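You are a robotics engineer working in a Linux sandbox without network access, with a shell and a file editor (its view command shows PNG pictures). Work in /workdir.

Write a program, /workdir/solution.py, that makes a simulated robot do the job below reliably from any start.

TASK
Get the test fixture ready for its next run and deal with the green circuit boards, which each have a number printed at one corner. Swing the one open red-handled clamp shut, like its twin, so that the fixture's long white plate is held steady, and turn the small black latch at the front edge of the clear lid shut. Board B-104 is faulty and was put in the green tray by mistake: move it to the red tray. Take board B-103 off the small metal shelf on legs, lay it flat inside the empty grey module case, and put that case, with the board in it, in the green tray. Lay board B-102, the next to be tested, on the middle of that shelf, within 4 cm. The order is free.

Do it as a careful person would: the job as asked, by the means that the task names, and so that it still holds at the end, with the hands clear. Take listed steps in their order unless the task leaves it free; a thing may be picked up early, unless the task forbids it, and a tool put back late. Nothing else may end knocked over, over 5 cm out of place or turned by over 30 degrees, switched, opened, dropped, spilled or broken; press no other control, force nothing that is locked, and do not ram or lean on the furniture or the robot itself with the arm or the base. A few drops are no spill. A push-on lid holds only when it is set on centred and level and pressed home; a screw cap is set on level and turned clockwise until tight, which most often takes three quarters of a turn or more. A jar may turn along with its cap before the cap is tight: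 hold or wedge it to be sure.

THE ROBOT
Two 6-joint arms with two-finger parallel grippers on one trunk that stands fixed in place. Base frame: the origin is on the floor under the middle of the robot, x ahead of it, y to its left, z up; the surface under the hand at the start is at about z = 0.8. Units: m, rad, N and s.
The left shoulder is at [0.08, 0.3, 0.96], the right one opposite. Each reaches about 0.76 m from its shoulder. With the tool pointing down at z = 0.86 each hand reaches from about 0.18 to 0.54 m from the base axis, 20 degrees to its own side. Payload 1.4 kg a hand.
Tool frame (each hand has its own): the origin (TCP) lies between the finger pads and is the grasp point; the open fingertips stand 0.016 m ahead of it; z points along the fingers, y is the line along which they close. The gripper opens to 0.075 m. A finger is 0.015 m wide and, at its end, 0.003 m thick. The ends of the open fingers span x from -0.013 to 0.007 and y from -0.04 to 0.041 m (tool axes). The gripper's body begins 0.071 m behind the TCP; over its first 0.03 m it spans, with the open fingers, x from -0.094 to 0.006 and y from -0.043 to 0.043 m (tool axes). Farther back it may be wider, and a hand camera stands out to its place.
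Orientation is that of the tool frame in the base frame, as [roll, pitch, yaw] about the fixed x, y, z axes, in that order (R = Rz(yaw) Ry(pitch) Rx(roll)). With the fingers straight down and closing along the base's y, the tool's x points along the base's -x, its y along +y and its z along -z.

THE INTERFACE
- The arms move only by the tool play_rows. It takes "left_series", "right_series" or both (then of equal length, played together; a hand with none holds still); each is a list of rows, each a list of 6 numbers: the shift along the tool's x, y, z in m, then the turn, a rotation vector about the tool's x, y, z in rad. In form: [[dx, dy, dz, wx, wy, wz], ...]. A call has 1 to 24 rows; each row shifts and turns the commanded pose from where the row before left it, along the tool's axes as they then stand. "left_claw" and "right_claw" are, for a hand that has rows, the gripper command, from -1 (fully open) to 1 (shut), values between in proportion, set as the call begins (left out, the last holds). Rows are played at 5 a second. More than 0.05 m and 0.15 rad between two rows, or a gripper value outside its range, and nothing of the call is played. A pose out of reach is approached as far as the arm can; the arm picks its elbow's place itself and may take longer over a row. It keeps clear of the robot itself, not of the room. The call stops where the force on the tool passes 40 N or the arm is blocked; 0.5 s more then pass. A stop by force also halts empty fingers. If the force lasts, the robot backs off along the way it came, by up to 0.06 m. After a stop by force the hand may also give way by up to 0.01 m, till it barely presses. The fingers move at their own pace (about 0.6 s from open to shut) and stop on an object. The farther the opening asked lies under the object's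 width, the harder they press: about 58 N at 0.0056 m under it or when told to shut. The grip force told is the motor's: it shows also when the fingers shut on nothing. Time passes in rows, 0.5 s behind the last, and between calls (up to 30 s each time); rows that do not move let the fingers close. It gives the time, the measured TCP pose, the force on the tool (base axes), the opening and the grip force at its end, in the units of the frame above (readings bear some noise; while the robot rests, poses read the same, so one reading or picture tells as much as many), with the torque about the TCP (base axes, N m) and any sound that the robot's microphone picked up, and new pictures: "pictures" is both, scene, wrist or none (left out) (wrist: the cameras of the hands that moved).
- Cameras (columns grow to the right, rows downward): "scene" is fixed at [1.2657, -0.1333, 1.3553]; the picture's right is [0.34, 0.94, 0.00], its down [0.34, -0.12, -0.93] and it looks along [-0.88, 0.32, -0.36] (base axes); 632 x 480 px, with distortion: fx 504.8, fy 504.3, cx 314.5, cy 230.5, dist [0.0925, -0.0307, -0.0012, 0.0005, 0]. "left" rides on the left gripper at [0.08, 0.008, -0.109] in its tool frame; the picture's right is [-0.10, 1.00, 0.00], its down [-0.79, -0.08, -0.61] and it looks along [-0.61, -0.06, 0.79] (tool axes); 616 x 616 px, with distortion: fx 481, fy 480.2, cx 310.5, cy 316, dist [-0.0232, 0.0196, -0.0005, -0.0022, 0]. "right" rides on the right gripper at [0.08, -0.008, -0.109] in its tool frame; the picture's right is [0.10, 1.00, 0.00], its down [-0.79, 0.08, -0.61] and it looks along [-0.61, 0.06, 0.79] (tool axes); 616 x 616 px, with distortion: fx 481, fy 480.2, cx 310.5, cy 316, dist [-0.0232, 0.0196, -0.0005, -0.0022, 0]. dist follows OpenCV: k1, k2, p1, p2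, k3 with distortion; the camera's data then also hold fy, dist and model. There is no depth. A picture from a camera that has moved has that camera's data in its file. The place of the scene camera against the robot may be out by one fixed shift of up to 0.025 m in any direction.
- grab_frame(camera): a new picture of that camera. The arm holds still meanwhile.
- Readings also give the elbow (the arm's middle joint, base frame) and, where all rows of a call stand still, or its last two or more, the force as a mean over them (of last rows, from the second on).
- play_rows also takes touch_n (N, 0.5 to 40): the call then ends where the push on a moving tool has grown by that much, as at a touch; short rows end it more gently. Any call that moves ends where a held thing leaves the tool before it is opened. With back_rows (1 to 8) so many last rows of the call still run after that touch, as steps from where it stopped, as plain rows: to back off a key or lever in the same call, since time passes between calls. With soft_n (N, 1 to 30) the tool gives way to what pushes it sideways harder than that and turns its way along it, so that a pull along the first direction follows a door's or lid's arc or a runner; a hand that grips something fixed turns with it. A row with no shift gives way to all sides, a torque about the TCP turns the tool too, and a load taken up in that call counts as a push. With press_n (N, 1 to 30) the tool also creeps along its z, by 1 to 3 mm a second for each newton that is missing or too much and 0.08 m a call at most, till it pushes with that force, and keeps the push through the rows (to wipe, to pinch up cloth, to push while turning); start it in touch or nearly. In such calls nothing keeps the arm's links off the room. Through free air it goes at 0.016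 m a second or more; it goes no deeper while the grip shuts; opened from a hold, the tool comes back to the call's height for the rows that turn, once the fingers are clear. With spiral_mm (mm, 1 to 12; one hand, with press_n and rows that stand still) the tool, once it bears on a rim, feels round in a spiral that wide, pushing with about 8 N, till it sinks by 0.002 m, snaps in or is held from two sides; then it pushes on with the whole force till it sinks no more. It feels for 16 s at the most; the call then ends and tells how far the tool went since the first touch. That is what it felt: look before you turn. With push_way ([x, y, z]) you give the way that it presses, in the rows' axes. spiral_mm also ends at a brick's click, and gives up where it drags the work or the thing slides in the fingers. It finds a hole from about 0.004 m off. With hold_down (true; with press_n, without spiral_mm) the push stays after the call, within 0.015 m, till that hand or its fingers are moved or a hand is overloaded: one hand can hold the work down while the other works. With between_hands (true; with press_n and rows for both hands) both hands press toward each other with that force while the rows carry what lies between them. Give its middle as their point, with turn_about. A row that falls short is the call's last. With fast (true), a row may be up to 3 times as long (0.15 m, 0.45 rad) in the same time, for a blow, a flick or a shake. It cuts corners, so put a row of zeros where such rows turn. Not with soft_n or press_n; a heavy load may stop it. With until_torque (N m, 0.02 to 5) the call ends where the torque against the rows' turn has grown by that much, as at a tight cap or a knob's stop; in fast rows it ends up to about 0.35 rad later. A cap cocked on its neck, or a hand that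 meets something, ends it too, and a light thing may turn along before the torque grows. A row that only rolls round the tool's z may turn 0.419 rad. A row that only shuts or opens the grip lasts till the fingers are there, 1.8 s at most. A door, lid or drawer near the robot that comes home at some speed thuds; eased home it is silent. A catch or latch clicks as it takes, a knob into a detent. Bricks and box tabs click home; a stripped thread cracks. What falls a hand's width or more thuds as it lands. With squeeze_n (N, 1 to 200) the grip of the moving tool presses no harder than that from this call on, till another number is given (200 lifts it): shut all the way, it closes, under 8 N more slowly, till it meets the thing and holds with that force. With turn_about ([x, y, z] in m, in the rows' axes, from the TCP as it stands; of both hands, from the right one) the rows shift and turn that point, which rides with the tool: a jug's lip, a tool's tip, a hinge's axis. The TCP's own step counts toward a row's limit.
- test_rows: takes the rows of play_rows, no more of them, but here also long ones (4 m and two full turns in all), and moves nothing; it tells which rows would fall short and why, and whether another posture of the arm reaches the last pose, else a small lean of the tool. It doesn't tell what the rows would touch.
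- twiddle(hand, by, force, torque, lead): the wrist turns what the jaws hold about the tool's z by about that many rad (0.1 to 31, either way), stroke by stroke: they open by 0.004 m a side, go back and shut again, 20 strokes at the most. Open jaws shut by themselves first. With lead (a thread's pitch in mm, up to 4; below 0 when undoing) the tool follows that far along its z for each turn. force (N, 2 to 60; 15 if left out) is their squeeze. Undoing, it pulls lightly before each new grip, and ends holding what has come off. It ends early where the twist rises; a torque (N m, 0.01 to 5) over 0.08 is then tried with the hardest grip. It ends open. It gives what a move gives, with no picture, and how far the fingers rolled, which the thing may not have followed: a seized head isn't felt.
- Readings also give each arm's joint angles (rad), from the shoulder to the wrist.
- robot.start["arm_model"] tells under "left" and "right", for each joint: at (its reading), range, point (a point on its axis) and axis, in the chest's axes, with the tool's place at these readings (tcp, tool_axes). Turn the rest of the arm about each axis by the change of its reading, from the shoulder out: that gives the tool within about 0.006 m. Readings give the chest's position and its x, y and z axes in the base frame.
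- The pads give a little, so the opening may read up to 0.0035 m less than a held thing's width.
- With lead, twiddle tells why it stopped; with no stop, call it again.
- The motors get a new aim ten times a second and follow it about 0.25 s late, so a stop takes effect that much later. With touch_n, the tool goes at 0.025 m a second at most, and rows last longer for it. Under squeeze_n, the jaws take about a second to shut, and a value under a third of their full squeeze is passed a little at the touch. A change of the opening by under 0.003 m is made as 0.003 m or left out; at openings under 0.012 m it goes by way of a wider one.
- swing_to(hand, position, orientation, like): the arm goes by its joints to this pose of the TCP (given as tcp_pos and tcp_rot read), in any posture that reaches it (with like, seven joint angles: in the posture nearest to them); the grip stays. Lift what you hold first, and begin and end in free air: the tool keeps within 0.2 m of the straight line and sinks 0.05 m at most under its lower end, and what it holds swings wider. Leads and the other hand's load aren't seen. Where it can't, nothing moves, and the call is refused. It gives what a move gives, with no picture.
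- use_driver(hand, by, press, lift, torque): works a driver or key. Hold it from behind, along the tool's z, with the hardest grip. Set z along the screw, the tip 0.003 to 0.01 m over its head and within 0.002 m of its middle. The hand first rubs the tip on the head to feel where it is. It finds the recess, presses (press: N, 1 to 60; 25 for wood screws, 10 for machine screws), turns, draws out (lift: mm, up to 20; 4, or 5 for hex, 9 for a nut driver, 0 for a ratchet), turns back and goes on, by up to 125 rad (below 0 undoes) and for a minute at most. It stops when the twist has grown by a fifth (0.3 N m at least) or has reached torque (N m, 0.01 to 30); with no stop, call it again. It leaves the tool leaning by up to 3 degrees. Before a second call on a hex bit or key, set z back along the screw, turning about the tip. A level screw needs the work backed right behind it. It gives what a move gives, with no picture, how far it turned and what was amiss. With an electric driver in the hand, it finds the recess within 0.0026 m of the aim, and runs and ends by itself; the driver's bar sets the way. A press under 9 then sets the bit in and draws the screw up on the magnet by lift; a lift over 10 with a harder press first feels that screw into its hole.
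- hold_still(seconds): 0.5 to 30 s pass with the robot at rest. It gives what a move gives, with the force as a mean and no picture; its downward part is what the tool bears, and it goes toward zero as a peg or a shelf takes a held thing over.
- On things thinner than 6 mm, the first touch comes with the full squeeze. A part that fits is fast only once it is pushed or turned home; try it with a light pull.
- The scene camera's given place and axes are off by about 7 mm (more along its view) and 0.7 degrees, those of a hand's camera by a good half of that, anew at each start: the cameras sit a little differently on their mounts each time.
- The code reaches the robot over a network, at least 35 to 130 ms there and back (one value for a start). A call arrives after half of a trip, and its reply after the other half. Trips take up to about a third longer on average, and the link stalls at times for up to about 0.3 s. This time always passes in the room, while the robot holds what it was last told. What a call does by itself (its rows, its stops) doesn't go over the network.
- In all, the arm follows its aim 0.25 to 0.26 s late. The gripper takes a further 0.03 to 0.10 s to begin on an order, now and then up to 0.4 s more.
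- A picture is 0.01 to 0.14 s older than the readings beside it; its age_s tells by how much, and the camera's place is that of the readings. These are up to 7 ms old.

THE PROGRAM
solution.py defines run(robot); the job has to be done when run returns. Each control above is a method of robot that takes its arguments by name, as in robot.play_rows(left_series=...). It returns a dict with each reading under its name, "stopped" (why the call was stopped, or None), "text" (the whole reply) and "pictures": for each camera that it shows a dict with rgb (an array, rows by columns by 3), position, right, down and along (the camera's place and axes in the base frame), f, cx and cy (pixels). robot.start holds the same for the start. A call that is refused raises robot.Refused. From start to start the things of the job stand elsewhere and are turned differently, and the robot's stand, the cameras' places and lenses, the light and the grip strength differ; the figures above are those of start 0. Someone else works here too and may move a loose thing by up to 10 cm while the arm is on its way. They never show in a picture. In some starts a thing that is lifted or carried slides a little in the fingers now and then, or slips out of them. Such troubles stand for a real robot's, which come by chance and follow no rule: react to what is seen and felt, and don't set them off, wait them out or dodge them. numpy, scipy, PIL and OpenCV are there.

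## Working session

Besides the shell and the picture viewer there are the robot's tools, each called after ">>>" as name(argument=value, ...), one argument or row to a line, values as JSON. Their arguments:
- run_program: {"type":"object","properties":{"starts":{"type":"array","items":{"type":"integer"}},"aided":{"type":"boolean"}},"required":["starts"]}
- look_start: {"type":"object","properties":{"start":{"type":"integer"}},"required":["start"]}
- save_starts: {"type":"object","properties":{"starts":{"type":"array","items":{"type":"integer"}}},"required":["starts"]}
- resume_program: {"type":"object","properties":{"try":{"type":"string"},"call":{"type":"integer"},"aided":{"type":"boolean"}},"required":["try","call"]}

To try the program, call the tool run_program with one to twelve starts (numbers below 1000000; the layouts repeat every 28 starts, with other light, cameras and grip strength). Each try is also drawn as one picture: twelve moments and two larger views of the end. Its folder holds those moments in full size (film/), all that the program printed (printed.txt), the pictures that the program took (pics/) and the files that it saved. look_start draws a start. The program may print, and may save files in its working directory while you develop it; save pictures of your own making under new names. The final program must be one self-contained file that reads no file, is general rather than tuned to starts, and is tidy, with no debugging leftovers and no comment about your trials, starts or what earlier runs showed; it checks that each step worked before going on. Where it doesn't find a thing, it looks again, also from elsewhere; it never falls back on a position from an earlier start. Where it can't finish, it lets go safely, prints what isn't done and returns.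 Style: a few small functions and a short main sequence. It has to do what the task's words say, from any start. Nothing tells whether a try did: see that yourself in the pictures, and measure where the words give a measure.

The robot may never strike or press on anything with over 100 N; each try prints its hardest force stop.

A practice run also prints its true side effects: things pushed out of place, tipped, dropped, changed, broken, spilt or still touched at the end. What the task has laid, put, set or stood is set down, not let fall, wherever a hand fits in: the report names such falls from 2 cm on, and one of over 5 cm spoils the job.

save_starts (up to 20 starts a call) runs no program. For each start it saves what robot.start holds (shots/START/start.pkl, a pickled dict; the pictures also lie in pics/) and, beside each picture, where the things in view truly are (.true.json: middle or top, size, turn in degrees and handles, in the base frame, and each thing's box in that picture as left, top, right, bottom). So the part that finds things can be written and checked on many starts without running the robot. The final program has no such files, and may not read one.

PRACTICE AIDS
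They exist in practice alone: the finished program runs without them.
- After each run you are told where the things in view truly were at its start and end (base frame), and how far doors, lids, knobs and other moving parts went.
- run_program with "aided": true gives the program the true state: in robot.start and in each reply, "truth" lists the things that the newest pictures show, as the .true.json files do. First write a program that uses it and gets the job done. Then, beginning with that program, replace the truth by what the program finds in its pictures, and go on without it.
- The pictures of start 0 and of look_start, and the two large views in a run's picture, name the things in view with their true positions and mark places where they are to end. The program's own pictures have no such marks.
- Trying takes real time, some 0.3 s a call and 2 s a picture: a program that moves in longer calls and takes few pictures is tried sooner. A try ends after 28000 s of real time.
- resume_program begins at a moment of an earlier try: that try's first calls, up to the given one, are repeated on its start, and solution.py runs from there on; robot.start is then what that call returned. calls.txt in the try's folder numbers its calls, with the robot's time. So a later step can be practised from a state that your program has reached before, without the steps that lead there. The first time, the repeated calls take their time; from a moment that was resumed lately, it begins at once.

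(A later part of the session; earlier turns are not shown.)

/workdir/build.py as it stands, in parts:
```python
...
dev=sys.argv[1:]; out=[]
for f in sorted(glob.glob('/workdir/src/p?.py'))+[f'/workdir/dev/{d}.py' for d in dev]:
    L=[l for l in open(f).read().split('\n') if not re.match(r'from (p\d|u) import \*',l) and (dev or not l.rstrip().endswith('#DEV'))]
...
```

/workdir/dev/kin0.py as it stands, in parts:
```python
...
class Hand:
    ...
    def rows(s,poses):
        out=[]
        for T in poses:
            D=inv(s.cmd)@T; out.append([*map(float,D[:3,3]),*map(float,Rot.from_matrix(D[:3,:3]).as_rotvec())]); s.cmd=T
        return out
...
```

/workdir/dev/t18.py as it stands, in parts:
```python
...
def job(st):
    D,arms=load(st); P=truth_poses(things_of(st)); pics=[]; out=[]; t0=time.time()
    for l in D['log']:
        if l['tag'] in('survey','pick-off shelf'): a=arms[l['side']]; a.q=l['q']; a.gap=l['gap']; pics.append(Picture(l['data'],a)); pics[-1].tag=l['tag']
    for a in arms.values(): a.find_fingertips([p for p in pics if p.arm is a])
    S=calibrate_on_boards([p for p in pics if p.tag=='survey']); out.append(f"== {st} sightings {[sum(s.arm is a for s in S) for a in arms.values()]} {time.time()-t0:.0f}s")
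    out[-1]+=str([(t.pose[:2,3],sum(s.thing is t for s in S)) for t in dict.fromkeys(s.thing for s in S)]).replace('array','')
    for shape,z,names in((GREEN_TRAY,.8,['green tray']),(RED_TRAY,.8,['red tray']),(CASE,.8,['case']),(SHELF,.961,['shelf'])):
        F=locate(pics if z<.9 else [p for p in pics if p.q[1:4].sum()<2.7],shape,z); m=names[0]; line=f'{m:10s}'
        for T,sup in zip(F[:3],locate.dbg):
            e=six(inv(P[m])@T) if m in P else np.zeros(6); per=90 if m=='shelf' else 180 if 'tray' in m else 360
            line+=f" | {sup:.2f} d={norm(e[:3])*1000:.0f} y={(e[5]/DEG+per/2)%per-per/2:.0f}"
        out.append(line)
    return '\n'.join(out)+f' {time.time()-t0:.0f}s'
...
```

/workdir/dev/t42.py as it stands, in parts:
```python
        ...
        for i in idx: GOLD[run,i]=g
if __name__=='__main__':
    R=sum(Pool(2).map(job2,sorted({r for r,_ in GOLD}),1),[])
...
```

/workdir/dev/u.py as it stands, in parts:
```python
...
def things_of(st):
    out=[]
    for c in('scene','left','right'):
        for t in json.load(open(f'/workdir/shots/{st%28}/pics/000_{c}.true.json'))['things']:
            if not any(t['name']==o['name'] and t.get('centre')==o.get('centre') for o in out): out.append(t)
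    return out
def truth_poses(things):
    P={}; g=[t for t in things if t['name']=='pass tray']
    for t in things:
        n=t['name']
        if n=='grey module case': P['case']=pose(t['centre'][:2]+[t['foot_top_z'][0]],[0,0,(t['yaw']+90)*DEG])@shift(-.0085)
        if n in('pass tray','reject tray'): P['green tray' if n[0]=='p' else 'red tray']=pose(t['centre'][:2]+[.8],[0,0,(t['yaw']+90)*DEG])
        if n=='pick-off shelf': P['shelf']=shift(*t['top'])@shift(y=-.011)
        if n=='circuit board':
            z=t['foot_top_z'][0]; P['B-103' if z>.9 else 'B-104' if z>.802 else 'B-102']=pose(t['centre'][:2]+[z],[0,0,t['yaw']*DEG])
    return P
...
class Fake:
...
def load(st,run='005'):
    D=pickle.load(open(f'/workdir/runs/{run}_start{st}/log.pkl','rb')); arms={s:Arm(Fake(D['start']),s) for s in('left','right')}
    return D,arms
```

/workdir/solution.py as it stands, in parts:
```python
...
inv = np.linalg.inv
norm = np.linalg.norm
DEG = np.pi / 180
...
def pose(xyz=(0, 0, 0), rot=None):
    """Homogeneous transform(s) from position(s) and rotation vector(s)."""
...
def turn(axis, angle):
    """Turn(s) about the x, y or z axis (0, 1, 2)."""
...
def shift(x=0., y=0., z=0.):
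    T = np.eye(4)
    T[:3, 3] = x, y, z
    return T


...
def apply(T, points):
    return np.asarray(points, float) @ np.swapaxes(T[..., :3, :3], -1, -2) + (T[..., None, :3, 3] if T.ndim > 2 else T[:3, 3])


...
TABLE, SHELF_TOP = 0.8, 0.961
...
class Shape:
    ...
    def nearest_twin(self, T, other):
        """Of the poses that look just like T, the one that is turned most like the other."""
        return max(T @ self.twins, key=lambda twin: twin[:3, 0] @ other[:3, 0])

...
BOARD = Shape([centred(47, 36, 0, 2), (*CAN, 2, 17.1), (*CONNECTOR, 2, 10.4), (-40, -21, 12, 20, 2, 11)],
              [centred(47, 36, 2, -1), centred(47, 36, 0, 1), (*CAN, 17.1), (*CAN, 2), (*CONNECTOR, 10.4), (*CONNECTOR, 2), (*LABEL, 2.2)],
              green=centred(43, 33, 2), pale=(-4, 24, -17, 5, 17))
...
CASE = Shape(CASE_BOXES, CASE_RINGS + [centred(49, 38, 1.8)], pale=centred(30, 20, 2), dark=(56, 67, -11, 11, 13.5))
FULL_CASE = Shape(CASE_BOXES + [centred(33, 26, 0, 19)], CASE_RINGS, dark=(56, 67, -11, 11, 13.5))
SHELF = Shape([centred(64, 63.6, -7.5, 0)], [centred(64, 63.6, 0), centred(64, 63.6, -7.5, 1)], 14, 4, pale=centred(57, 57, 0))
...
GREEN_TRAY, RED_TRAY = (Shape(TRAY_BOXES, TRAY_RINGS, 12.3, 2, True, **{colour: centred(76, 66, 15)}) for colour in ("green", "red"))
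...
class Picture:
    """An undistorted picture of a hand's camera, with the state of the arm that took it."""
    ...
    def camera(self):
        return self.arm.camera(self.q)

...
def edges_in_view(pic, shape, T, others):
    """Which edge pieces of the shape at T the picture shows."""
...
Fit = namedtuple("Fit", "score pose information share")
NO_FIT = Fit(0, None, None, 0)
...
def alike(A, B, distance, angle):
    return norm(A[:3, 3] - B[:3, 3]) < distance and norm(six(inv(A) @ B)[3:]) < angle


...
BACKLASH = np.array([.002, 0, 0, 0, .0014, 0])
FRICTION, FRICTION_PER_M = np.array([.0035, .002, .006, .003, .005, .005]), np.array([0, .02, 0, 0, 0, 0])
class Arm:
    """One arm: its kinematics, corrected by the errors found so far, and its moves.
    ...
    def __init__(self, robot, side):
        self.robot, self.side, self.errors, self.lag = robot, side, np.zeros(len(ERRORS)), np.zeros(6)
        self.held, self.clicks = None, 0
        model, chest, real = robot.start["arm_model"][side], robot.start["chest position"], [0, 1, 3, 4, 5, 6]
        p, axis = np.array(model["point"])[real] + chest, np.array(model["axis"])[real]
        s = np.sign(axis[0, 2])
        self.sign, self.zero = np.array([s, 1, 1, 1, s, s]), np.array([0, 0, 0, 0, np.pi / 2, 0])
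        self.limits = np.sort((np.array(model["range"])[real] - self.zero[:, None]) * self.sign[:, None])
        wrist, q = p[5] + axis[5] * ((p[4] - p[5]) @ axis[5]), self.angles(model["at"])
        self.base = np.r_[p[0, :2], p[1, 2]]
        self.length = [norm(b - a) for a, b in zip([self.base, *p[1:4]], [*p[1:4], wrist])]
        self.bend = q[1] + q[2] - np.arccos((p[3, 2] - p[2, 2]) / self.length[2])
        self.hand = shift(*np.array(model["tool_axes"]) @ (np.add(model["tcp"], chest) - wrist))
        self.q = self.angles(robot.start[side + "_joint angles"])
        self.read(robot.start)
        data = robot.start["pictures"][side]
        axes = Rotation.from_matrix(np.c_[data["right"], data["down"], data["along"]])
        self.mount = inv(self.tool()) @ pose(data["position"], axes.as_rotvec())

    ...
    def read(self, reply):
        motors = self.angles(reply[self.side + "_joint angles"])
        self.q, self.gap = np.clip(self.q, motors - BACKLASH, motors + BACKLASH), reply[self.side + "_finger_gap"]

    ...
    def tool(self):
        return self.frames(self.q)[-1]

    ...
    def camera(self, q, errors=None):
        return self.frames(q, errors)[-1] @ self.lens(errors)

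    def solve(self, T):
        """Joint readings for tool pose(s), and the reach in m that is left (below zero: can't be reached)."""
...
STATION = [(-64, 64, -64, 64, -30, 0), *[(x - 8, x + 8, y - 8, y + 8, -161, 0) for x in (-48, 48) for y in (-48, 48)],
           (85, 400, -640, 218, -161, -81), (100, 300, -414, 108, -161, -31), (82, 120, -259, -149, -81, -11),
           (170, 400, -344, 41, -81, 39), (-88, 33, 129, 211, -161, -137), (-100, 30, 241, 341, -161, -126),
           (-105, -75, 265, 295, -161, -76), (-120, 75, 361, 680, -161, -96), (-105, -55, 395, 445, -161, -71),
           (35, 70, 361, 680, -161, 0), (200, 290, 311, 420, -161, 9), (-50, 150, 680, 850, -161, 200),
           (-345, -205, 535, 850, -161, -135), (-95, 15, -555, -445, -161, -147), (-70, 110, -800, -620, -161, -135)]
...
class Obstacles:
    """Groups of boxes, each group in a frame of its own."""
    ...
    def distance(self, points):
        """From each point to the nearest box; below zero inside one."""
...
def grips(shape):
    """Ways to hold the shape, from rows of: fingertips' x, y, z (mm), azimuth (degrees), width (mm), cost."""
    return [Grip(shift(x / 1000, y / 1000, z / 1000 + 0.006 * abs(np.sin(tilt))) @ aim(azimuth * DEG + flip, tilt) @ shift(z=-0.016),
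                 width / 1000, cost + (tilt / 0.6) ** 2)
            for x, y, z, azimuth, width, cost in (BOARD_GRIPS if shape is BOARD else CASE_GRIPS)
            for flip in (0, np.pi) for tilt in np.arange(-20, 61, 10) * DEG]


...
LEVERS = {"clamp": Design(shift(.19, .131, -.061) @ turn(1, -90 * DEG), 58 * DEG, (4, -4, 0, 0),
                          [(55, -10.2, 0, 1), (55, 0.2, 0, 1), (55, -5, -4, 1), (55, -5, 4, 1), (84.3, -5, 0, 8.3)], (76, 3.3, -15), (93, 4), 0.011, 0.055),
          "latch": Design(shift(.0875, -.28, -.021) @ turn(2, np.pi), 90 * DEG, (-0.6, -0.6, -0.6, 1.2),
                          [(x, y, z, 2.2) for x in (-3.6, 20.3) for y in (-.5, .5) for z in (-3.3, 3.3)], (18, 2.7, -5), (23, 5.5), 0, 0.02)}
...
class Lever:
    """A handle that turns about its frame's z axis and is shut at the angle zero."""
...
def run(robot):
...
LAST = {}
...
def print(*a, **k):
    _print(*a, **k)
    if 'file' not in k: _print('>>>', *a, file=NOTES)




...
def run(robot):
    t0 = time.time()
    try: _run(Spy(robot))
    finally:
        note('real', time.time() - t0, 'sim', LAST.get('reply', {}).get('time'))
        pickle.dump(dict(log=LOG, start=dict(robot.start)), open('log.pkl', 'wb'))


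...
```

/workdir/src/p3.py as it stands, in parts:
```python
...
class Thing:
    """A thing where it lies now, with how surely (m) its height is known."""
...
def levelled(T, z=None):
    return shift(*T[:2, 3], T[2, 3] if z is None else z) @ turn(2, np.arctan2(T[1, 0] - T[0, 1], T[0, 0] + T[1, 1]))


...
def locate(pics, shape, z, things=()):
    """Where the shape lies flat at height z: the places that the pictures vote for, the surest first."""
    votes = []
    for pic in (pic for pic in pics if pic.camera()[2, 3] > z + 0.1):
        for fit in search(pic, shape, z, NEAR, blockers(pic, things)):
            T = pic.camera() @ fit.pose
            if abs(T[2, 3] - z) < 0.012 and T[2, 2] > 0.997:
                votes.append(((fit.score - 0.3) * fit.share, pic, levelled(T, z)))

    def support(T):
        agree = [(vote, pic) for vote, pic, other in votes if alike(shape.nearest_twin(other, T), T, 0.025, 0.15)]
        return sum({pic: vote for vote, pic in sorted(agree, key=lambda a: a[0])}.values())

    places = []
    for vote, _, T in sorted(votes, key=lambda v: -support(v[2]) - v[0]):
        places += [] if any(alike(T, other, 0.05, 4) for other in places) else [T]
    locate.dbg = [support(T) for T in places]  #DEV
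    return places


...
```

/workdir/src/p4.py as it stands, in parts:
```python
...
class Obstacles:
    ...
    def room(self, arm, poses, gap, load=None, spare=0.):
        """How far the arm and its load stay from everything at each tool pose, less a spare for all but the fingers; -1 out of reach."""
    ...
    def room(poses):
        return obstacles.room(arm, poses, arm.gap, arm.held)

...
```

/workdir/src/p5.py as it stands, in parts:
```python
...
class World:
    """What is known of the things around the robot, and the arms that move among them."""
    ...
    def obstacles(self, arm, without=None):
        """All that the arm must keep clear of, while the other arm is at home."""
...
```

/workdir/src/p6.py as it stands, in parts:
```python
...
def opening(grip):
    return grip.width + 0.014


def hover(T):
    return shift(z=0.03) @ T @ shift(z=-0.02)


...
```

>>> run_program(
  starts=[0,8,3,7],
  aided=true,
)

```text
start 0: the program crashed; ended at 80 s after 45 calls; force stops 0; side effects: none; picture: runs/014_start0/film.png
truly, at the start (base frame, m): console-side clamp lever middle [0.78, 0.391, 0.932], turned to 58.0 degrees (shut 0.0, open 58.0); lid latch middle [0.677, -0.066, 0.936], turned to 90.0 degrees (shut 0.0, open 90.0); circuit board middle [0.4, -0.03, 0.813], turned 90.0 degrees; circuit board middle [0.605, 0.225, 0.97], turned -19.0 degrees; grey module case middle [0.417, 0.193, 0.807], turned -50.0 degrees; green tray top [0.4, -0.03, 0.803], turned 90.0 degrees; circuit board middle [0.279, 0.175, 0.809], turned 115.0 degrees; pick-off shelf top [0.59, 0.226, 0.961], turned 90.0 degrees; reject tray middle [0.321, 0.405, 0.811], turned 18.0 degrees; grey case cover middle [0.55, -0.285, 0.806], turned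 94.0 degrees; electronics module middle [0.562, 0.385, 0.81], turned 93.0 degrees; module cover middle [0.57, 0.385, 0.818], turned 93.0 degrees; programming plug middle [0.5, 0.495, 0.847], turned 90.0 degrees; programming lead middle [0.622, 0.423, 0.813]; flash button middle [0.502, 0.548, 0.835], slid to -0.0 (shut 0.0, open 0.004); pass tray middle [0.4, -0.03, 0.811], turned 90.0 degrees
truly, at the end (base frame, m): console-side clamp lever middle [0.78, 0.391, 0.932], turned to 58.0 degrees (shut 0.0, open 58.0); lid latch middle [0.677, -0.066, 0.936], turned to 90.0 degrees (shut 0.0, open 90.0); circuit board middle [0.4, -0.03, 0.813], turned 90.0 degrees; circuit board middle [0.605, 0.225, 0.97], turned -19.0 degrees; grey module case middle [0.417, 0.193, 0.807], turned -50.0 degrees; green tray top [0.4, -0.03, 0.803], turned 90.0 degrees; circuit board middle [0.279, 0.175, 0.809], turned 115.0 degrees; pick-off shelf top [0.59, 0.226, 0.961], turned 90.0 degrees; reject tray middle [0.321, 0.405, 0.811], turned 18.0 degrees; pass tray middle [0.4, -0.03, 0.811], turned 90.0 degrees; module cover middle [0.57, 0.385, 0.818], turned 93.0 degrees; electronics module middle [0.562, 0.385, 0.81], turned 93.0 degrees; programming plug middle [0.5, 0.495, 0.847], turned 90.0 degrees; programming lead middle [0.622, 0.423, 0.813]; flash button middle [0.502, 0.548, 0.835], slid to -0.0 (shut 0.0, open 0.004); grey case cover middle [0.55, -0.285, 0.806], turned 94.0 degrees
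truly, parts that move: console-side clamp lever turns from 0 (shut) to 58 (open) degrees: 58 at the start, 58 to 58 on the way, 58 at the end; lid latch turns from 0 (shut) to 90 (open) degrees: 90 at the start, 90 to 90 on the way, 90 at the end; flash button slides from 0 (shut) to 4 (open) mm: -0 at the start, -0 to -0 on the way, -0 at the end; emergency stop button slides from 0 (shut) to 8 (open) mm: 0 at the start, 0 to 0 on the way, 0 at the end; console-side clamp arm turns from 0 (shut) to 90 (open) degrees: 88 at the start, 88 to 88 on the way, 88 at the end; reset button slides from 0 (shut) to 4 (open) mm: -0 at the start, -0 to -0 on the way, -0 at the end
Traceback (most recent call last):
  File "solution.py", line 1320, in run
    try: _run(Spy(robot))
         ~~~~^^^^^^^^^^^^
  File "solution.py", line 1225, in run
    ready_case(world)
    ~~~~~~~~~~^^^^^^^
  File "solution.py", line 1039, in ready_case
    world.find("case")
    ~~~~~~~~~~^^^^^^^^
  File "solution.py", line 805, in find
    if self.look_about(name):
       ~~~~~~~~~~~~~~~^^^^^^
  File "solution.py", line 798, in look_about
    if self.look(arm, name):
       ~~~~~~~~~^^^^^^^^^^^
  File "solution.py", line 776, in look
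    fits = {name: (best_fit if name == wanted else fit_near)(pic, thing, things) for name, thing in self.things.items()}
                  ~~~~~~~~~~~~~~~~~~~~~~~~~~~~~~~~~~~~~~~~~~^^^^^^^^^^^^^^^^^^^^
  File "solution.py", line 535, in best_fit
    return max((fit for fit in [fit_near(pic, thing, things), *fits_around(pic, thing, things)] if fit.score > 0.4), key=trust, default=NO_FIT)
                                                               ~~~~~~~~~~~^^^^^^^^^^^^^^^^^^^^
  File "solution.py", line 522, in fits_around
    for z in [thing.height] + [TABLE] * (thing.height > TABLE + 0.02 and thing.shape is not SHELF):
                              ~~~~~~~~^~~~~~~~~~~~~~~~~~~~~~~~~~~~~~~~~~~~~~~~~~~~~~~~~~~~~~~~~~~~
TypeError: can't multiply sequence by non-int of type 'numpy.bool'

start 8: the program crashed; ended at 77 s after 44 calls; force stops 0; side effects: none; picture: runs/014_start8/film.png
truly, at the start (base frame, m): console-side clamp lever middle [0.83, 0.241, 0.932], turned to 58.0 degrees (shut 0.0, open 58.0); lid latch middle [0.727, -0.216, 0.936], turned to 90.0 degrees (shut 0.0, open 90.0); circuit board middle [0.45, -0.18, 0.813], turned 90.0 degrees; red tray top [0.394, 0.271, 0.803], turned 50.0 degrees; circuit board middle [0.662, 0.076, 0.97], turned 108.0 degrees; grey module case middle [0.493, -0.007, 0.807], turned 125.0 degrees; green tray top [0.45, -0.18, 0.803], turned 90.0 degrees; circuit board middle [0.323, -0.003, 0.809], turned -44.0 degrees; pick-off shelf top [0.64, 0.076, 0.961], turned 90.0 degrees; reject tray middle [0.394, 0.271, 0.811], turned 50.0 degrees; pass tray middle [0.45, -0.18, 0.811], turned 90.0 degrees; programming plug middle [0.55, 0.345, 0.847], turned 90.0 degrees; flash button middle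 [0.552, 0.398, 0.835], slid to -0.0 (shut 0.0, open 0.004); electronics module middle [0.612, 0.235, 0.81], turned 93.0 degrees; module cover middle [0.62, 0.235, 0.818], turned 93.0 degrees; emergency stop button middle [0.56, 0.485, 0.886], slid to 0.0 (shut 0.0, open 0.008)
truly, at the end (base frame, m): console-side clamp lever middle [0.83, 0.241, 0.932], turned to 58.0 degrees (shut 0.0, open 58.0); lid latch middle [0.727, -0.216, 0.936], turned to 90.0 degrees (shut 0.0, open 90.0); circuit board middle [0.45, -0.18, 0.813], turned 90.0 degrees; circuit board middle [0.662, 0.076, 0.97], turned 108.0 degrees; grey module case middle [0.493, -0.007, 0.807], turned 125.0 degrees; green tray top [0.45, -0.18, 0.803], turned 90.0 degrees; circuit board middle [0.323, -0.003, 0.809], turned -44.0 degrees; pick-off shelf top [0.64, 0.076, 0.961], turned 90.0 degrees; pass tray middle [0.45, -0.18, 0.811], turned 90.0 degrees; reject tray middle [0.394, 0.271, 0.811], turned 50.0 degrees; module cover middle [0.62, 0.235, 0.818], turned 93.0 degrees; electronics module middle [0.612, 0.235, 0.81], turned 93.0 degrees; module cover middle [0.37, 0.65, 0.818], turned 90.0 degrees; electronics module middle [0.362, 0.65, 0.81], turned 90.0 degrees; emergency stop button middle [0.56, 0.485, 0.886], slid to 0.0 (shut 0.0, open 0.008); programming plug middle [0.55, 0.345, 0.847], turned 90.0 degrees
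truly, parts that move: console-side clamp lever turns from 0 (shut) to 58 (open) degrees: 58 at the start, 58 to 58 on the way, 58 at the end; lid latch turns from 0 (shut) to 90 (open) degrees: 90 at the start, 90 to 90 on the way, 90 at the end; flash button slides from 0 (shut) to 4 (open) mm: -0 at the start, -0 to -0 on the way, -0 at the end; emergency stop button slides from 0 (shut) to 8 (open) mm: 0 at the start, 0 to 0 on the way, 0 at the end; reset button slides from 0 (shut) to 4 (open) mm: -0 at the start, -0 to -0 on the way, -0 at the end
Traceback (most recent call last):
  File "solution.py", line 1320, in run
    try: _run(Spy(robot))
         ~~~~^^^^^^^^^^^^
  File "solution.py", line 1225, in run
    ready_case(world)
    ~~~~~~~~~~^^^^^^^
  File "solution.py", line 1039, in ready_case
    world.find("case")
    ~~~~~~~~~~^^^^^^^^
  File "solution.py", line 805, in find
    if self.look_about(name):
       ~~~~~~~~~~~~~~~^^^^^^
  File "solution.py", line 798, in look_about
    if self.look(arm, name):
       ~~~~~~~~~^^^^^^^^^^^
  File "solution.py", line 776, in look
    fits = {name: (best_fit if name == wanted else fit_near)(pic, thing, things) for name, thing in self.things.items()}
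                  ~~~~~~~~~~~~~~~~~~~~~~~~~~~~~~~~~~~~~~~~~~^^^^^^^^^^^^^^^^^^^^
  File "solution.py", line 535, in best_fit
    return max((fit for fit in [fit_near(pic, thing, things), *fits_around(pic, thing, things)] if fit.score > 0.4), key=trust, default=NO_FIT)
                                                               ~~~~~~~~~~~^^^^^^^^^^^^^^^^^^^^
  File "solution.py", line 522, in fits_around
    for z in [thing.height] + [TABLE] * (thing.height > TABLE + 0.02 and thing.shape is not SHELF):
                              ~~~~~~~~^~~~~~~~~~~~~~~~~~~~~~~~~~~~~~~~~~~~~~~~~~~~~~~~~~~~~~~~~~~~
TypeError: can't multiply sequence by non-int of type 'numpy.bool'

start 3: the program crashed; ended at 77 s after 44 calls; force stops 0; side effects: none; picture: runs/014_start3/film.png
truly, at the start (base frame, m): console-side clamp lever middle [0.78, -0.009, 0.932], turned to 58.0 degrees (shut 0.0, open 58.0); lid latch middle [0.677, -0.466, 0.936], turned to 90.0 degrees (shut 0.0, open 90.0); circuit board middle [0.4, -0.43, 0.813], turned 90.0 degrees; circuit board middle [0.621, -0.197, 0.97], turned 179.0 degrees; grey module case middle [0.425, -0.211, 0.807], turned -28.0 degrees; green tray top [0.4, -0.43, 0.803], turned 90.0 degrees; circuit board middle [0.265, -0.228, 0.809], turned -57.0 degrees; pick-off shelf top [0.59, -0.174, 0.961], turned 90.0 degrees; reset button middle [0.505, 0.325, 0.867], slid to -0.0 (shut 0.0, open 0.004); start button middle [0.505, 0.365, 0.867], slid to -0.0 (shut 0.0, open 0.004); emergency stop button middle [0.51, 0.235, 0.886], slid to 0.0 (shut 0.0, open 0.008); module cover middle [0.32, 0.4, 0.818], turned 90.0 degrees; pass tray middle [0.4, -0.43, 0.811], turned 90.0 degrees; electronics module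 middle [0.312, 0.4, 0.81], turned 90.0 degrees; tester mode dial middle [0.575, 0.3, 0.869], turned to 0.0 degrees (shut 0.0, open 60.0); flash button middle [0.502, 0.148, 0.835], slid to -0.0 (shut 0.0, open 0.004)
truly, at the end (base frame, m): console-side clamp lever middle [0.78, -0.009, 0.932], turned to 58.0 degrees (shut 0.0, open 58.0); lid latch middle [0.677, -0.466, 0.936], turned to 90.0 degrees (shut 0.0, open 90.0); circuit board middle [0.4, -0.43, 0.813], turned 90.0 degrees; circuit board middle [0.621, -0.197, 0.97], turned 179.0 degrees; grey module case middle [0.425, -0.211, 0.807], turned -28.0 degrees; green tray top [0.4, -0.43, 0.803], turned 90.0 degrees; circuit board middle [0.265, -0.228, 0.809], turned -57.0 degrees; pick-off shelf top [0.59, -0.174, 0.961], turned 90.0 degrees; module cover middle [0.32, 0.4, 0.818], turned 90.0 degrees; electronics module middle [0.312, 0.4, 0.81], turned 90.0 degrees; pass tray middle [0.4, -0.43, 0.811], turned 90.0 degrees; reject tray middle [0.37, -0.005, 0.811], turned -91.0 degrees; module cover middle [0.32, 0.55, 0.818], turned 90.0 degrees; electronics module middle [0.312, 0.55, 0.81], turned 90.0 degrees; module cover middle [0.57, -0.015, 0.818], turned 93.0 degrees; electronics module middle [0.562, -0.015, 0.81], turned 93.0 degrees
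truly, parts that move: console-side clamp lever turns from 0 (shut) to 58 (open) degrees: 58 at the start, 58 to 58 on the way, 58 at the end; lid latch turns from 0 (shut) to 90 (open) degrees: 90 at the start, 90 to 90 on the way, 90 at the end; reset button slides from 0 (shut) to 4 (open) mm: -0 at the start, -0 to -0 on the way, -0 at the end; start button slides from 0 (shut) to 4 (open) mm: -0 at the start, -0 to -0 on the way, -0 at the end; emergency stop button slides from 0 (shut) to 8 (open) mm: 0 at the start, 0 to 0 on the way, 0 at the end; tester mode dial turns from 0 (shut) to 60 (open) degrees: 0 at the start, 0 to 0 on the way, 0 at the end; flash button slides from 0 (shut) to 4 (open) mm: -0 at the start, -0 to -0 on the way, -0 at the end; press lever turns from 0 (shut) to 100 (open) degrees: -0 at the start, -0 to -0 on the way, -0 at the end
Traceback (most recent call last):
  File "solution.py", line 1320, in run
    try: _run(Spy(robot))
         ~~~~^^^^^^^^^^^^
  File "solution.py", line 1225, in run
    ready_case(world)
    ~~~~~~~~~~^^^^^^^
  File "solution.py", line 1039, in ready_case
    world.find("case")
    ~~~~~~~~~~^^^^^^^^
  File "solution.py", line 805, in find
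    if self.look_about(name):
       ~~~~~~~~~~~~~~~^^^^^^
  File "solution.py", line 798, in look_about
    if self.look(arm, name):
       ~~~~~~~~~^^^^^^^^^^^
  File "solution.py", line 776, in look
    fits = {name: (best_fit if name == wanted else fit_near)(pic, thing, things) for name, thing in self.things.items()}
                  ~~~~~~~~~~~~~~~~~~~~~~~~~~~~~~~~~~~~~~~~~~^^^^^^^^^^^^^^^^^^^^
  File "solution.py", line 535, in best_fit
    return max((fit for fit in [fit_near(pic, thing, things), *fits_around(pic, thing, things)] if fit.score > 0.4), key=trust, default=NO_FIT)
                                                               ~~~~~~~~~~~^^^^^^^^^^^^^^^^^^^^
  File "solution.py", line 522, in fits_around
    for z in [thing.height] + [TABLE] * (thing.height > TABLE + 0.02 and thing.shape is not SHELF):
                              ~~~~~~~~^~~~~~~~~~~~~~~~~~~~~~~~~~~~~~~~~~~~~~~~~~~~~~~~~~~~~~~~~~~~
TypeError: can't multiply sequence by non-int of type 'numpy.bool'

start 7: the program crashed; ended at 78 s after 44 calls; force stops 0; side effects: none; picture: runs/014_start7/film.png
truly, at the start (base frame, m): console-side clamp lever middle [0.78, 0.191, 0.932], turned to 58.0 degrees (shut 0.0, open 58.0); lid latch middle [0.677, -0.266, 0.936], turned to 90.0 degrees (shut 0.0, open 90.0); circuit board middle [0.4, -0.23, 0.813], turned 90.0 degrees; circuit board middle [0.61, -0.002, 0.97], turned -17.0 degrees; grey module case middle [0.426, -0.023, 0.807], turned -32.0 degrees; green tray top [0.4, -0.23, 0.803], turned 90.0 degrees; circuit board middle [0.264, -0.046, 0.809], turned -78.0 degrees; pick-off shelf top [0.59, 0.026, 0.961], turned 90.0 degrees; pass tray middle [0.4, -0.23, 0.811], turned 90.0 degrees; programming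 plug middle [0.5, 0.295, 0.847], turned 90.0 degrees; flash button middle [0.502, 0.348, 0.835], slid to -0.0 (shut 0.0, open 0.004); reject tray middle [0.319, 0.207, 0.811], turned -173.0 degrees; emergency stop button middle [0.51, 0.435, 0.886], slid to 0.0 (shut 0.0, open 0.008); electronics module middle [0.562, 0.185, 0.81], turned 93.0 degrees; module cover middle [0.57, 0.185, 0.818], turned 93.0 degrees; reset button middle [0.505, 0.525, 0.867], slid to -0.0 (shut 0.0, open 0.004)
truly, at the end (base frame, m): console-side clamp lever middle [0.78, 0.191, 0.932], turned to 58.0 degrees (shut 0.0, open 58.0); lid latch middle [0.677, -0.266, 0.936], turned to 90.0 degrees (shut 0.0, open 90.0); circuit board middle [0.4, -0.23, 0.813], turned 90.0 degrees; circuit board middle [0.61, -0.002, 0.97], turned -17.0 degrees; grey module case middle [0.426, -0.023, 0.807], turned -32.0 degrees; green tray top [0.4, -0.23, 0.803], turned 90.0 degrees; circuit board middle [0.264, -0.046, 0.809], turned -78.0 degrees; pick-off shelf top [0.59, 0.026, 0.961], turned 90.0 degrees; pass tray middle [0.4, -0.23, 0.811], turned 90.0 degrees; module cover middle [0.32, 0.6, 0.818], turned 90.0 degrees; electronics module middle [0.312, 0.6, 0.81], turned 90.0 degrees; reject tray middle [0.319, 0.207, 0.811], turned -173.0 degrees; emergency stop button middle [0.51, 0.435, 0.886], slid to 0.0 (shut 0.0, open 0.008); module cover middle [0.57, 0.185, 0.818], turned 93.0 degrees; electronics module middle [0.562, 0.185, 0.81], turned 93.0 degrees; reset button middle [0.505, 0.525, 0.867], slid to -0.0 (shut 0.0, open 0.004)
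truly, parts that move: console-side clamp lever turns from 0 (shut) to 58 (open) degrees: 58 at the start, 58 to 58 on the way, 58 at the end; lid latch turns from 0 (shut) to 90 (open) degrees: 90 at the start, 90 to 90 on the way, 90 at the end; flash button slides from 0 (shut) to 4 (open) mm: -0 at the start, -0 to -0 on the way, -0 at the end; emergency stop button slides from 0 (shut) to 8 (open) mm: 0 at the start, 0 to 0 on the way, 0 at the end; reset button slides from 0 (shut) to 4 (open) mm: -0 at the start, -0 to -0 on the way, -0 at the end; start button slides from 0 (shut) to 4 (open) mm: -0 at the start, -0 to -0 on the way, -0 at the end
Traceback (most recent call last):
  File "solution.py", line 1320, in run
    try: _run(Spy(robot))
         ~~~~^^^^^^^^^^^^
  File "solution.py", line 1225, in run
    ready_case(world)
    ~~~~~~~~~~^^^^^^^
  File "solution.py", line 1039, in ready_case
    world.find("case")
    ~~~~~~~~~~^^^^^^^^
  File "solution.py", line 805, in find
    if self.look_about(name):
       ~~~~~~~~~~~~~~~^^^^^^
  File "solution.py", line 798, in look_about
    if self.look(arm, name):
       ~~~~~~~~~^^^^^^^^^^^
  File "solution.py", line 776, in look
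    fits = {name: (best_fit if name == wanted else fit_near)(pic, thing, things) for name, thing in self.things.items()}
                  ~~~~~~~~~~~~~~~~~~~~~~~~~~~~~~~~~~~~~~~~~~^^^^^^^^^^^^^^^^^^^^
  File "solution.py", line 535, in best_fit
    return max((fit for fit in [fit_near(pic, thing, things), *fits_around(pic, thing, things)] if fit.score > 0.4), key=trust, default=NO_FIT)
                                                               ~~~~~~~~~~~^^^^^^^^^^^^^^^^^^^^
  File "solution.py", line 522, in fits_around
    for z in [thing.height] + [TABLE] * (thing.height > TABLE + 0.02 and thing.shape is not SHELF):
                              ~~~~~~~~^~~~~~~~~~~~~~~~~~~~~~~~~~~~~~~~~~~~~~~~~~~~~~~~~~~~~~~~~~~~
TypeError: can't multiply sequence by non-int of type 'numpy.bool'
```

```bash
cd /workdir; python3 - <<'E'
p=open('src/p3.py').read()
p=p.replace('''for z in [thing.height] + [TABLE] * (thing.height > TABLE + 0.02 and thing.shape is not SHELF):''','''for z in (thing.height, TABLE) if thing.height > TABLE + 0.02 and thing.shape is not SHELF else (thing.height,):''')
open('src/p3.py','w').write(p)
E
cat > dev/mock.py <<'E'
"""mock.py seed0 troubles layouts... : runs solution.py (log build not needed) on a kinematic stand-in with truth-based 'vision'"""
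import sys,json,pickle,time,io,traceback,subprocess,re,glob,numpy as np
from multiprocessing import Pool
np.set_printoptions(precision=1,suppress=True,linewidth=200)
SRC='\n'.join(l for f in sorted(glob.glob('/workdir/src/p?.py')) for l in open(f).read().split('\n') if not re.match(r'from p\d import',l))
START=pickle.load(open('/workdir/runs/005_start4/log.pkl','rb'))['start']
def job(a):
    st,seed,rate=a; G={}; out=[]; notes=[]; rng=np.random.default_rng(seed*100+st)
    exec(compile(SRC,'all','exec'),G); globals().update({k:v for k,v in G.items() if not k.startswith('__')}); cv2.setNumThreads(1)
    G.update(note=lambda *a:notes.append(a),report=lambda *a:0,lever_truth=lambda *a:'',print=lambda *a:out.append(' '.join(map(str,a))),LAST={'reply':{'left_wrist_force':np.zeros(3),'right_wrist_force':np.zeros(3)}})
    P={}
    for c in('scene','left','right'):
        for t in json.load(open(f'/workdir/shots/{st}/pics/000_{c}.true.json'))['things']:
            n=t['name']
            if n=='grey module case': P['case']=pose(t['centre'][:2]+[.8],[0,0,(t['yaw']+90)*DEG])@shift(-.0085)
            if n in('pass tray','reject tray'): P['green tray' if n[0]=='p' else 'red tray']=pose(t['centre'][:2]+[.8],[0,0,(t['yaw']+90)*DEG])
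            if n=='pick-off shelf': P['shelf']=shift(*t['top'])@shift(y=-.011)
            if n=='circuit board' and (t['foot_top_z'][0]>.9 or t['centre'][0]<.5): z=t['foot_top_z'][0]; P['B-103' if z>.9 else 'B-104' if z>.802 else 'B-102']=pose(t['centre'][:2]+[z],[0,0,t['yaw']*DEG])
    g=P['green tray']; P.setdefault('shelf',shift(g[0,3]+.19,g[1,3]+.245,.961)); P.setdefault('B-103',P['shelf']@pose((.02,0,0),(0,0,st))); P.setdefault('red tray',pose((g[0,3]-.065,g[1,3]+.435,.8),(0,0,st)))
    if len(P)<7: return st,'missing '+str(set(P))
    S={'case':CASE,'green tray':GREEN_TRAY,'red tray':RED_TRAY,'shelf':SHELF,'B-102':BOARD,'B-103':BOARD,'B-104':BOARD}; ang={n:d.open for n,d in LEVERS.items()}
    def move(n,T):
        D=T@inv(P[n])
        for m in [m for m in P if m!=n and n not in('B-102','B-103','B-104','shelf') and S[m] in(BOARD,CASE) and norm(P[m][:3,3]-P[n][:3,3])<(.012 if n=='case' else .04)]: P[m]=D@P[m]
        P[n]=T
    def drop(n):
        T=P[n]; z=max([.8]+[z for m,z,r in(('shelf',.961,.06),('red tray',.8034,.05),('green tray',.8034,.05),('case',P['case'][2,3]+.0018,.004)) if m!=n and norm((P[m]-T)[:2,3])<r and T[2,3]>z-.01])
        if T[2,3]-z>.004: out.append(f'(fall {n} {T[2,3]-z:.3f})')
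        move(n,levelled(T,z))
    class R:
        start=START; Refused=KeyError; calls=0; held={}; events=0
        def __init__(s): s.a={k:Arm(s,k) for k in('left','right')}; s.cmd={k:a.tool() for k,a in s.a.items()}; s.gap={k:.075 for k in s.a}; s.m={k:a.q for k,a in s.a.items()}
        def play_rows(s,touch_n=None,**k):
            side='left' if 'left_series' in k else 'right'; a=s.a[side]; s.calls+=1; stopped=None; text=''; rows=np.array(k[side+'_series'])
            assert len(rows)<=24 and norm(rows[:,:3],axis=1).max()<=.05 and norm(rows[:,3:],axis=1).max()<=.15
            if side+'_claw' in k:
                gap=(1-k[side+'_claw'])*.0375
                if gap>0 and side in s.held: drop(s.held.pop(side)[0])
                for n in P if gap==0 else ():
                    for gr in grips(S[n]) if S[n] in(BOARD,CASE) else ():
                        if alike(P[n]@gr.pose,a.tool(),.006,.08): gap=gr.width-.001; s.held[side]=(n,inv(a.tool())@P[n])
                s.gap[side]=gap
            for r in rows:
                s.cmd[side]=s.cmd[side]@pose(r[:3],r[3:]); q=a.solve(s.cmd[side])[0]; b=BACKLASH+FRICTION+FRICTION_PER_M*norm(s.cmd[side][:2,3]-a.base[:2])
                s.m[side]=np.clip(s.m[side],q-b+BACKLASH,q+b-BACKLASH); a.q=np.clip(a.q,s.m[side]-BACKLASH,s.m[side]+BACKLASH)
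                if side in s.held:
                    n,H=s.held[side]; move(n,a.tool()@H)
                    if rng.random()<rate*.004 and s.events<3: s.events+=1; out.append(f'(slip {n})'); s.held.pop(side); drop(n); s.gap[side]=0; stopped='left the tool'; s.cmd[side]=a.tool(); break
            for n,d in LEVERS.items():
                x,y,z=apply(inv(P['shelf']@d.frame)@a.tool(),(0,0,.016))
                if s.gap[side]==0 and abs(z)<.02 and .01<np.hypot(x,y)<.1 and x>-.02 and ang[n]>0:
                    ang[n]=np.clip(np.arctan2(y-.005,x),0,ang[n]); text='click' if ang[n]==0 else ''
            if rng.random()<rate*.012 and s.events<3:
                n=rng.choice([n for n in P if n!='shelf' and n not in[h[0] for h in s.held.values()] and P[n][2,3]<.801 and norm((P[n]-a.tool())[:3,3])>.05]); T=shift(*rng.uniform(-.07,.07,2),0)@P[n]@turn(2,rng.normal(0,.2))
                ob=Obstacles([(P[m],np.c_[S[m].boxes.min((0,2)),S[m].boxes.max((0,2))]) for m in P if norm((P[m]-P[n])[:3,3])>.04]+[(P['shelf'],np.divide(STATION,1000))])
                if ob.distance(apply(T,S[n].ends[:,0])).min()>.01 and T[0,3]>.22: move(n,T); s.events+=1; out.append(f'(moved {n})')
            q=s.m[side]*a.sign+a.zero; return {side+'_joint angles':np.insert(q,2,0),side+'_finger_gap':s.gap[side],'stopped':stopped,'text':text}
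        def grab_frame(s,camera): s.calls+=1; return {'pictures':{camera:dict(START['pictures'][camera],rgb=np.full((616,616,3),128,np.uint8))}}
    r=R(); init=Picture.__init__
    def pinit(s,d,arm): init(s,d,arm); a=r.a[arm.side]; s.true={n:inv(a.camera(a.q))@T for n,T in P.items()}
    def fit(pic,shape,guess,spread,others=(),colours=True):
        for n,T in pic.true.items():
            T=shape.nearest_twin(T,guess)
            if (S[n] is shape or S[n] is CASE and shape is FULL_CASE) and alike(T,guess,.012,.12):
                sh=edges_in_view(pic,shape,T,list(others)+[(S[m],U) for m,U in pic.true.items() if m!=n and not(n=='case' and m=='B-103')]).mean()
                if sh>(.13 if shape.rough else .2) and rng.random()>.03*rate: return Fit(.7,T@pose(rng.normal(0,.0002,3)),np.diag([1e7]*3+[1e4]*3),sh)
        return NO_FIT
    def match(s,pic,slack): return .6,ang[s.name],(pic.true['shelf']@s.design.frame-inv(pic.camera())@s.frame)[:3,3]
    Picture.__init__=pinit; Lever.match=match; Arm.find_fingertips=lambda *a:0
    G.update(fit_edges=fit,outline_places=lambda pic,shape,z:[pic.camera()@T for n,T in pic.true.items() if (S[n] is shape or S[n] is CASE and shape is FULL_CASE) and abs((pic.camera()@T)[2,3]-z)<.02 and 0<T[2,3]<.6])
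    t0=time.time()
    try: run(r)
    except Exception: out.append(''.join(traceback.format_exc().split('\n')[-5:])+' @ '+SRC.split('\n')[[f for f in traceback.extract_tb(sys.exc_info()[2]) if f.filename=='all'][-1].lineno-1])
    ok=[norm((P[a]-P[b])[:3,3])<d for a,b,d in(('B-104','red tray',.04),('B-103','case',.004),('case','green tray',.035),('B-102','shelf',.03))]+[v==0 for v in ang.values()]
    plans=' '.join(f"{n[1][-3:]}:{n[2][0]}{n[3]*1000:.0f}/{n[4]:.0f}{'R' if n[5] else ''}" for n in notes if n[0]=='PLAN')
    return st,('OK' if all(ok) else f'FAIL {np.int8(ok)}'),r.calls,f'{time.time()-t0:.0f}s',plans,'|'.join(out)[:600]
if __name__=='__main__':
    L=[int(x) for x in sys.argv[3:]] or range(28)
    for res in Pool(2,maxtasksperchild=1).imap(job,[(st,int(sys.argv[1]),float(sys.argv[2])) for st in L]): print(*res,flush=True)
E
timeout 560 ./py dev/mock.py 0 0 0 8 3 7
```

```text
0 OK 205 14s 104:l46/10 103:l58/40R 103:l46/10 ase:l3/10 102:l58/40 All done.
8 FAIL [1 0 0 0 1 1] 198 29s 104:r46/50 B-103: no grip on B-103 leads to its goal|B-103: no grip on B-103 leads to its goal|B-103: no grip on B-103 leads to its goal|B-103: no grip on B-103 leads to its goal|B-103: no grip on B-103 leads to its goal|B-103: no grip on B-103 leads to its goal|B-103: no grip on B-103 leads to its goal|B-103: no grip on B-103 leads to its goal|B-103: no grip on B-103 leads to its goal|B-103: no grip on B-103 leads to its goal|B-103: no grip on B-103 leads to its goal|B-103: no grip on B-103 leads to its goal|B-103: no grip on B-103 leads to its goal|B-103: no grip on B-103 leads to its goal|B-103: no gr
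3 OK 226 13s 104:r46/10 103:r58/40R 103:r46/30 ase:r3/10 102:r58/40 All done.
7 OK 231 16s 104:r46/30 103:l58/50R 103:r46/10 ase:r3/10 102:r46/10R 102:l46/50 All done.
```

```bash
cd /workdir; sed -i "s/'|'.join(out)\[:600\]/'|'.join(dict.fromkeys(out))[:400]/; s/    return st,('OK'/    plans+=' ease %.1f'%next((n[1] for n in notes if n[0]=='case ease'),0)\n    return st,('OK'/" dev/mock.py; timeout 570 ./py dev/mock.py 0 0
```

```text
0 OK 205 14s 104:l46/10 103:l58/40R 103:l46/10 ase:l3/10 102:l58/40 ease 0.7 All done.
1 OK 212 13s 104:r46/50 103:l58/50R 103:l46/20 ase:r26/20 102:l46/50 ease 0.8 All done.
2 OK 206 13s 104:r46/20 103:r58/50R 103:r46/20 ase:r26/20 102:r46/40 ease 0.8 All done.
3 OK 226 12s 104:r46/10 103:r58/40R 103:r46/30 ase:r3/10 102:r58/40 ease 0.7 All done.multiprocessing.pool.RemoteTraceback: 
"""
Traceback (most recent call last):
  File "/workdir/dev/mock.py", line 19, in job
    g=P['green tray']; P.setdefault('shelf',shift(g[0,3]+.19,g[1,3]+.245,.961)); P.setdefault('B-103',P['shelf']@pose((.02,0,0),(0,0,st))); P.setdefault('red tray',pose((g[0,3]-.065,g[1,3]+.435,.8),(0,0,st)))
      ~^^^^^^^^^^^^^^
KeyError: 'green tray'
"""

The above exception was the direct cause of the following exception:

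Traceback (most recent call last):
  File "/workdir/dev/mock.py", line 80, in <module>
    for res in Pool(2,maxtasksperchild=1).imap(job,[(st,int(sys.argv[1]),float(sys.argv[2])) for st in L]): print(*res,flush=True)
               ~~~~~~~~~~~~~~~~~~~~~~~~~~~~~~~^^^^^^^^^^^^^^^^^^^^^^^^^^^^^^^^^^^^^^^^^^^^^^^^^^^^^^^^^^^^
KeyError: 'green tray'
```

```bash
cd /workdir; ls shots | tr '\n' ' '; echo; ls shots/4/pics; grep -n "shots\|pkl\|json" dev/t21.py | head -5; python3 - <<'E'
import json,glob
for st in range(28):
    n=set()
    for f in glob.glob(f'/workdir/shots/{st}/pics/*.true.json'):
        n|={t['name'] for t in json.load(open(f))['things']}
    print(st,[k for k in('pass tray','reject tray','pick-off shelf','grey module case') if k not in n],end='; ')
E
```

```text
0 1 10 11 12 13 14 15 16 17 18 19 2 20 21 22 23 24 25 26 27 3 4 5 6 7 8 9 
000_left.json
000_left.png
000_left.true.json
000_right.json
000_right.png
000_right.true.json
000_scene.json
000_scene.png
000_scene.true.json
0 []; 1 []; 2 ['reject tray']; 3 ['reject tray']; 4 ['pass tray']; 5 []; 6 []; 7 []; 8 []; 9 []; 10 []; 11 []; 12 []; 13 ['reject tray']; 14 []; 15 ['pass tray']; 16 ['pass tray']; 17 []; 18 []; 19 []; 20 ['reject tray']; 21 ['pass tray']; 22 []; 23 []; 24 []; 25 []; 26 []; 27 ['pass tray']; 
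```

```bash
cd /workdir; sed -i "s/    g=P\['green tray'\];/    g=P.setdefault('green tray',pose((.4,-.03,.8),(0,0,np.pi))); P.setdefault('B-104',pose((*g[:2,3],.8034),(0,0,np.pi\/2)));/" dev/mock.py; timeout 570 ./py dev/mock.py 0 0 $(seq 4 27)
```

```text
4 OK 200 17s 104:l46/10 103:l46/40 ase:l3/10 102:l46/0R 102:l46/40 ease 0.7 All done.
5 OK 205 16s 104:l46/30 103:l46/50R 103:l46/20 ase:r3/20 102:l46/40 ease 0.8 All done.
6 OK 210 14s 104:l46/30 103:l58/40R 103:l46/20 ase:r3/20 102:l46/40 ease 0.8 All done.
7 OK 231 15s 104:r46/30 103:l58/50R 103:r46/10 ase:r3/10 102:r46/10R 102:l46/50 ease 0.8 All done.
8 FAIL [1 0 0 0 1 1] 198 26s 104:r46/50 ease 1.1 B-103: no grip on B-103 leads to its goal|Not done: B-103 in the case, the case in the green tray, B-102 on the shelf.
9 OK 205 13s 104:l46/20 103:l46/50R 103:l46/10 ase:l3/10 102:l58/40 ease 0.8 All done.
10 FAIL [1 0 0 0 1 1] 197 25s 104:l46/50 ease 0.8 B-103: no grip on B-103 leads to its goal|Not done: B-103 in the case, the case in the green tray, B-102 on the shelf.
11 OK 230 15s 104:r46/20 103:l46/50R 103:r46/0 ase:r3/0 102:r46/10R 102:l46/50 ease 0.8 All done.
12 OK 187 11s 104:r46/40 103:l46/40 ase:r26/20 102:l58/50 ease 0.7 All done.
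13 OK 200 11s 104:r46/20 103:r46/50R 103:r46/30 ase:r26/20 102:r46/40 ease 1.2 All done.
14 OK 202 12s 104:l46/30 103:l46/50R 103:l46/40 ase:l26/20 102:l58/40 ease 1.0 All done.
15 OK 180 10s 104:l46/10 103:l46/40 ase:l3/10 102:l58/40 ease 0.7 All done.
16 OK 208 13s 104:l46/10 103:l58/40R 103:l46/10 ase:l3/10 102:l58/40 ease 0.8 All done.
17 OK 187 11s 104:r46/10 103:l46/50 ase:r3/10 102:r46/50 ease 0.8 All done.
18 OK 193 10s 104:r46/50 103:l46/50 ase:r3/20 102:l46/50 ease 0.9 All done.
19 OK 232 13s 104:r46/40 103:l58/50R 103:r46/20 ase:r3/20 102:l46/10R 102:l46/50 ease 1.0 All done.
20 OK 187 11s 104:r46/20 103:r46/40 ase:r3/0 102:r58/40 ease 0.7 All done.
21 OK 224 15s 104:l46/10 103:l58/40R 103:l46/10 ase:l3/10 102:l46/0R 102:l46/40 ease 0.7 All done.
22 OK 206 14s 104:l46/10 103:l58/40R 103:l46/20 ase:l3/10 102:l46/40 ease 0.8 All done.
23 OK 208 13s 104:r46/10 103:r58/40R 103:r46/20 ase:r3/10 102:r58/40 ease 0.7 All done.
24 OK 210 13s 104:r46/20 103:l58/50R 103:l46/30 ase:r26/0 102:r46/50 ease 0.8 All done.
25 OK 202 12s 104:r46/30 103:r46/50R 103:r46/10 ase:r3/10 102:l46/50 ease 0.7 All done.
26 OK 209 11s 104:r46/40 103:l46/50R 103:r46/20 ase:r3/30 102:l46/50 ease 0.9 All done.
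27 OK 187 11s 104:l46/10 103:l46/40 ase:l3/10 102:l58/40 ease 0.7 All done.
```

```bash
cd /workdir; cat > dev/t43.py <<'E'
from u import *
from p6 import *
D,_=load(4); np.set_printoptions(precision=0)
for st in (8,10,1,18,19,26):
    P=truth_poses(things_of(st)); w=World(Fake(D['start']))
    S={'case':CASE,'green tray':GREEN_TRAY,'red tray':RED_TRAY,'shelf':SHELF}
    w.things={n:Thing(S.get(n,BOARD),T) for n,T in P.items()}; T=P['B-103']; print(st,T[:2,3]*1000,np.arctan2(T[1,0],T[0,0])/DEG)
    for arm in w.arms:
        ob=w.obstacles(arm); rows=[]
        for g in grips(BOARD):
            H=(T@g.pose)[None]; r=min(arm.solve(H)[1][0],arm.solve(hover(H))[1][0])
            rows.append((r*1000,g.width*1000,np.arccos(-g.pose[2,2])/DEG,ob.room(arm,H,opening(g))[0]*1000,ob.room(arm,hover(H),opening(g))[0]*1000))
        print('  ',arm.side,*[np.array(r) for r in sorted(rows,reverse=True)[:4]])
E
./py dev/t43.py
```

```text
8 [662.  76.] 108.0
   left [13. 46. 60.  1. 28.] [  -27.    46.    50. -1000. -1000.] [  -29.    58.    60. -1000. -1000.] [  -61.    58.    50. -1000. -1000.]
   right [  -16.    46.    60. -1000. -1000.] [  -60.    46.    50. -1000. -1000.] [ -106.    46.    40. -1000. -1000.] [ -115.    46.    20. -1000. -1000.]
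10 [663.  49.] 69.0
   left [45. 46. 60.  1. 28.] [-1. 46. 50.  2. 30.] [  -49.    46.    40. -1000. -1000.] [  -98.    46.    30. -1000. -1000.]
   right [  -43.    58.    60. -1000. -1000.] [  -81.    58.    50. -1000. -1000.] [  -88.    46.    60. -1000. -1000.] [ -119.    58.    40. -1000. -1000.]
1 [627.  56.] 5.0
   left [50. 58. 60.  2. 28.] [ 7. 58. 50.  2. 31.] [  -36.    58.    40. -1000. -1000.] [  -53.    58.    20. -1000. -1000.]
   right [ 3. 58. 60.  2. 28.] [  -39.    58.    50. -1000. -1000.] [  -83.    58.    40. -1000. -1000.] [  -91.    58.    20. -1000. -1000.]
18 [634.  64.] 51.0
   left [60. 46. 60.  1. 28.] [15. 46. 50.  2. 31.] [  -31.    46.    40. -1000. -1000.] [  -74.    46.    20. -1000. -1000.]
   right [ 9. 58. 60.  2. 28.] [  -35.    58.    50. -1000. -1000.] [  -81.    58.    40. -1000. -1000.] [  -89.    58.    20. -1000. -1000.]
19 [656.  91.] 167.0
   left [69. 58. 60.  2. 28.] [23. 58. 50.  2. 31.] [  -25.    58.    40. -1000. -1000.] [  -73.    58.    30. -1000. -1000.]
   right [  -63.    46.    60. -1000. -1000.] [  -72.    58.    60. -1000. -1000.] [ -100.    46.    50. -1000. -1000.] [ -107.    58.    50. -1000. -1000.]
26 [607.  35.] 92.0
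   left [64. 46. 60.  1. 28.] [21. 46. 50.  2. 31.] [  -23.    46.    40. -1000. -1000.] [  -43.    58.    60. -1000. -1000.]
   right [20. 46. 60.  1. 28.] [  -21.    46.    50. -1000. -1000.] [  -63.    46.    40. -1000. -1000.] [  -65.    58.    60. -1000. -1000.]
```

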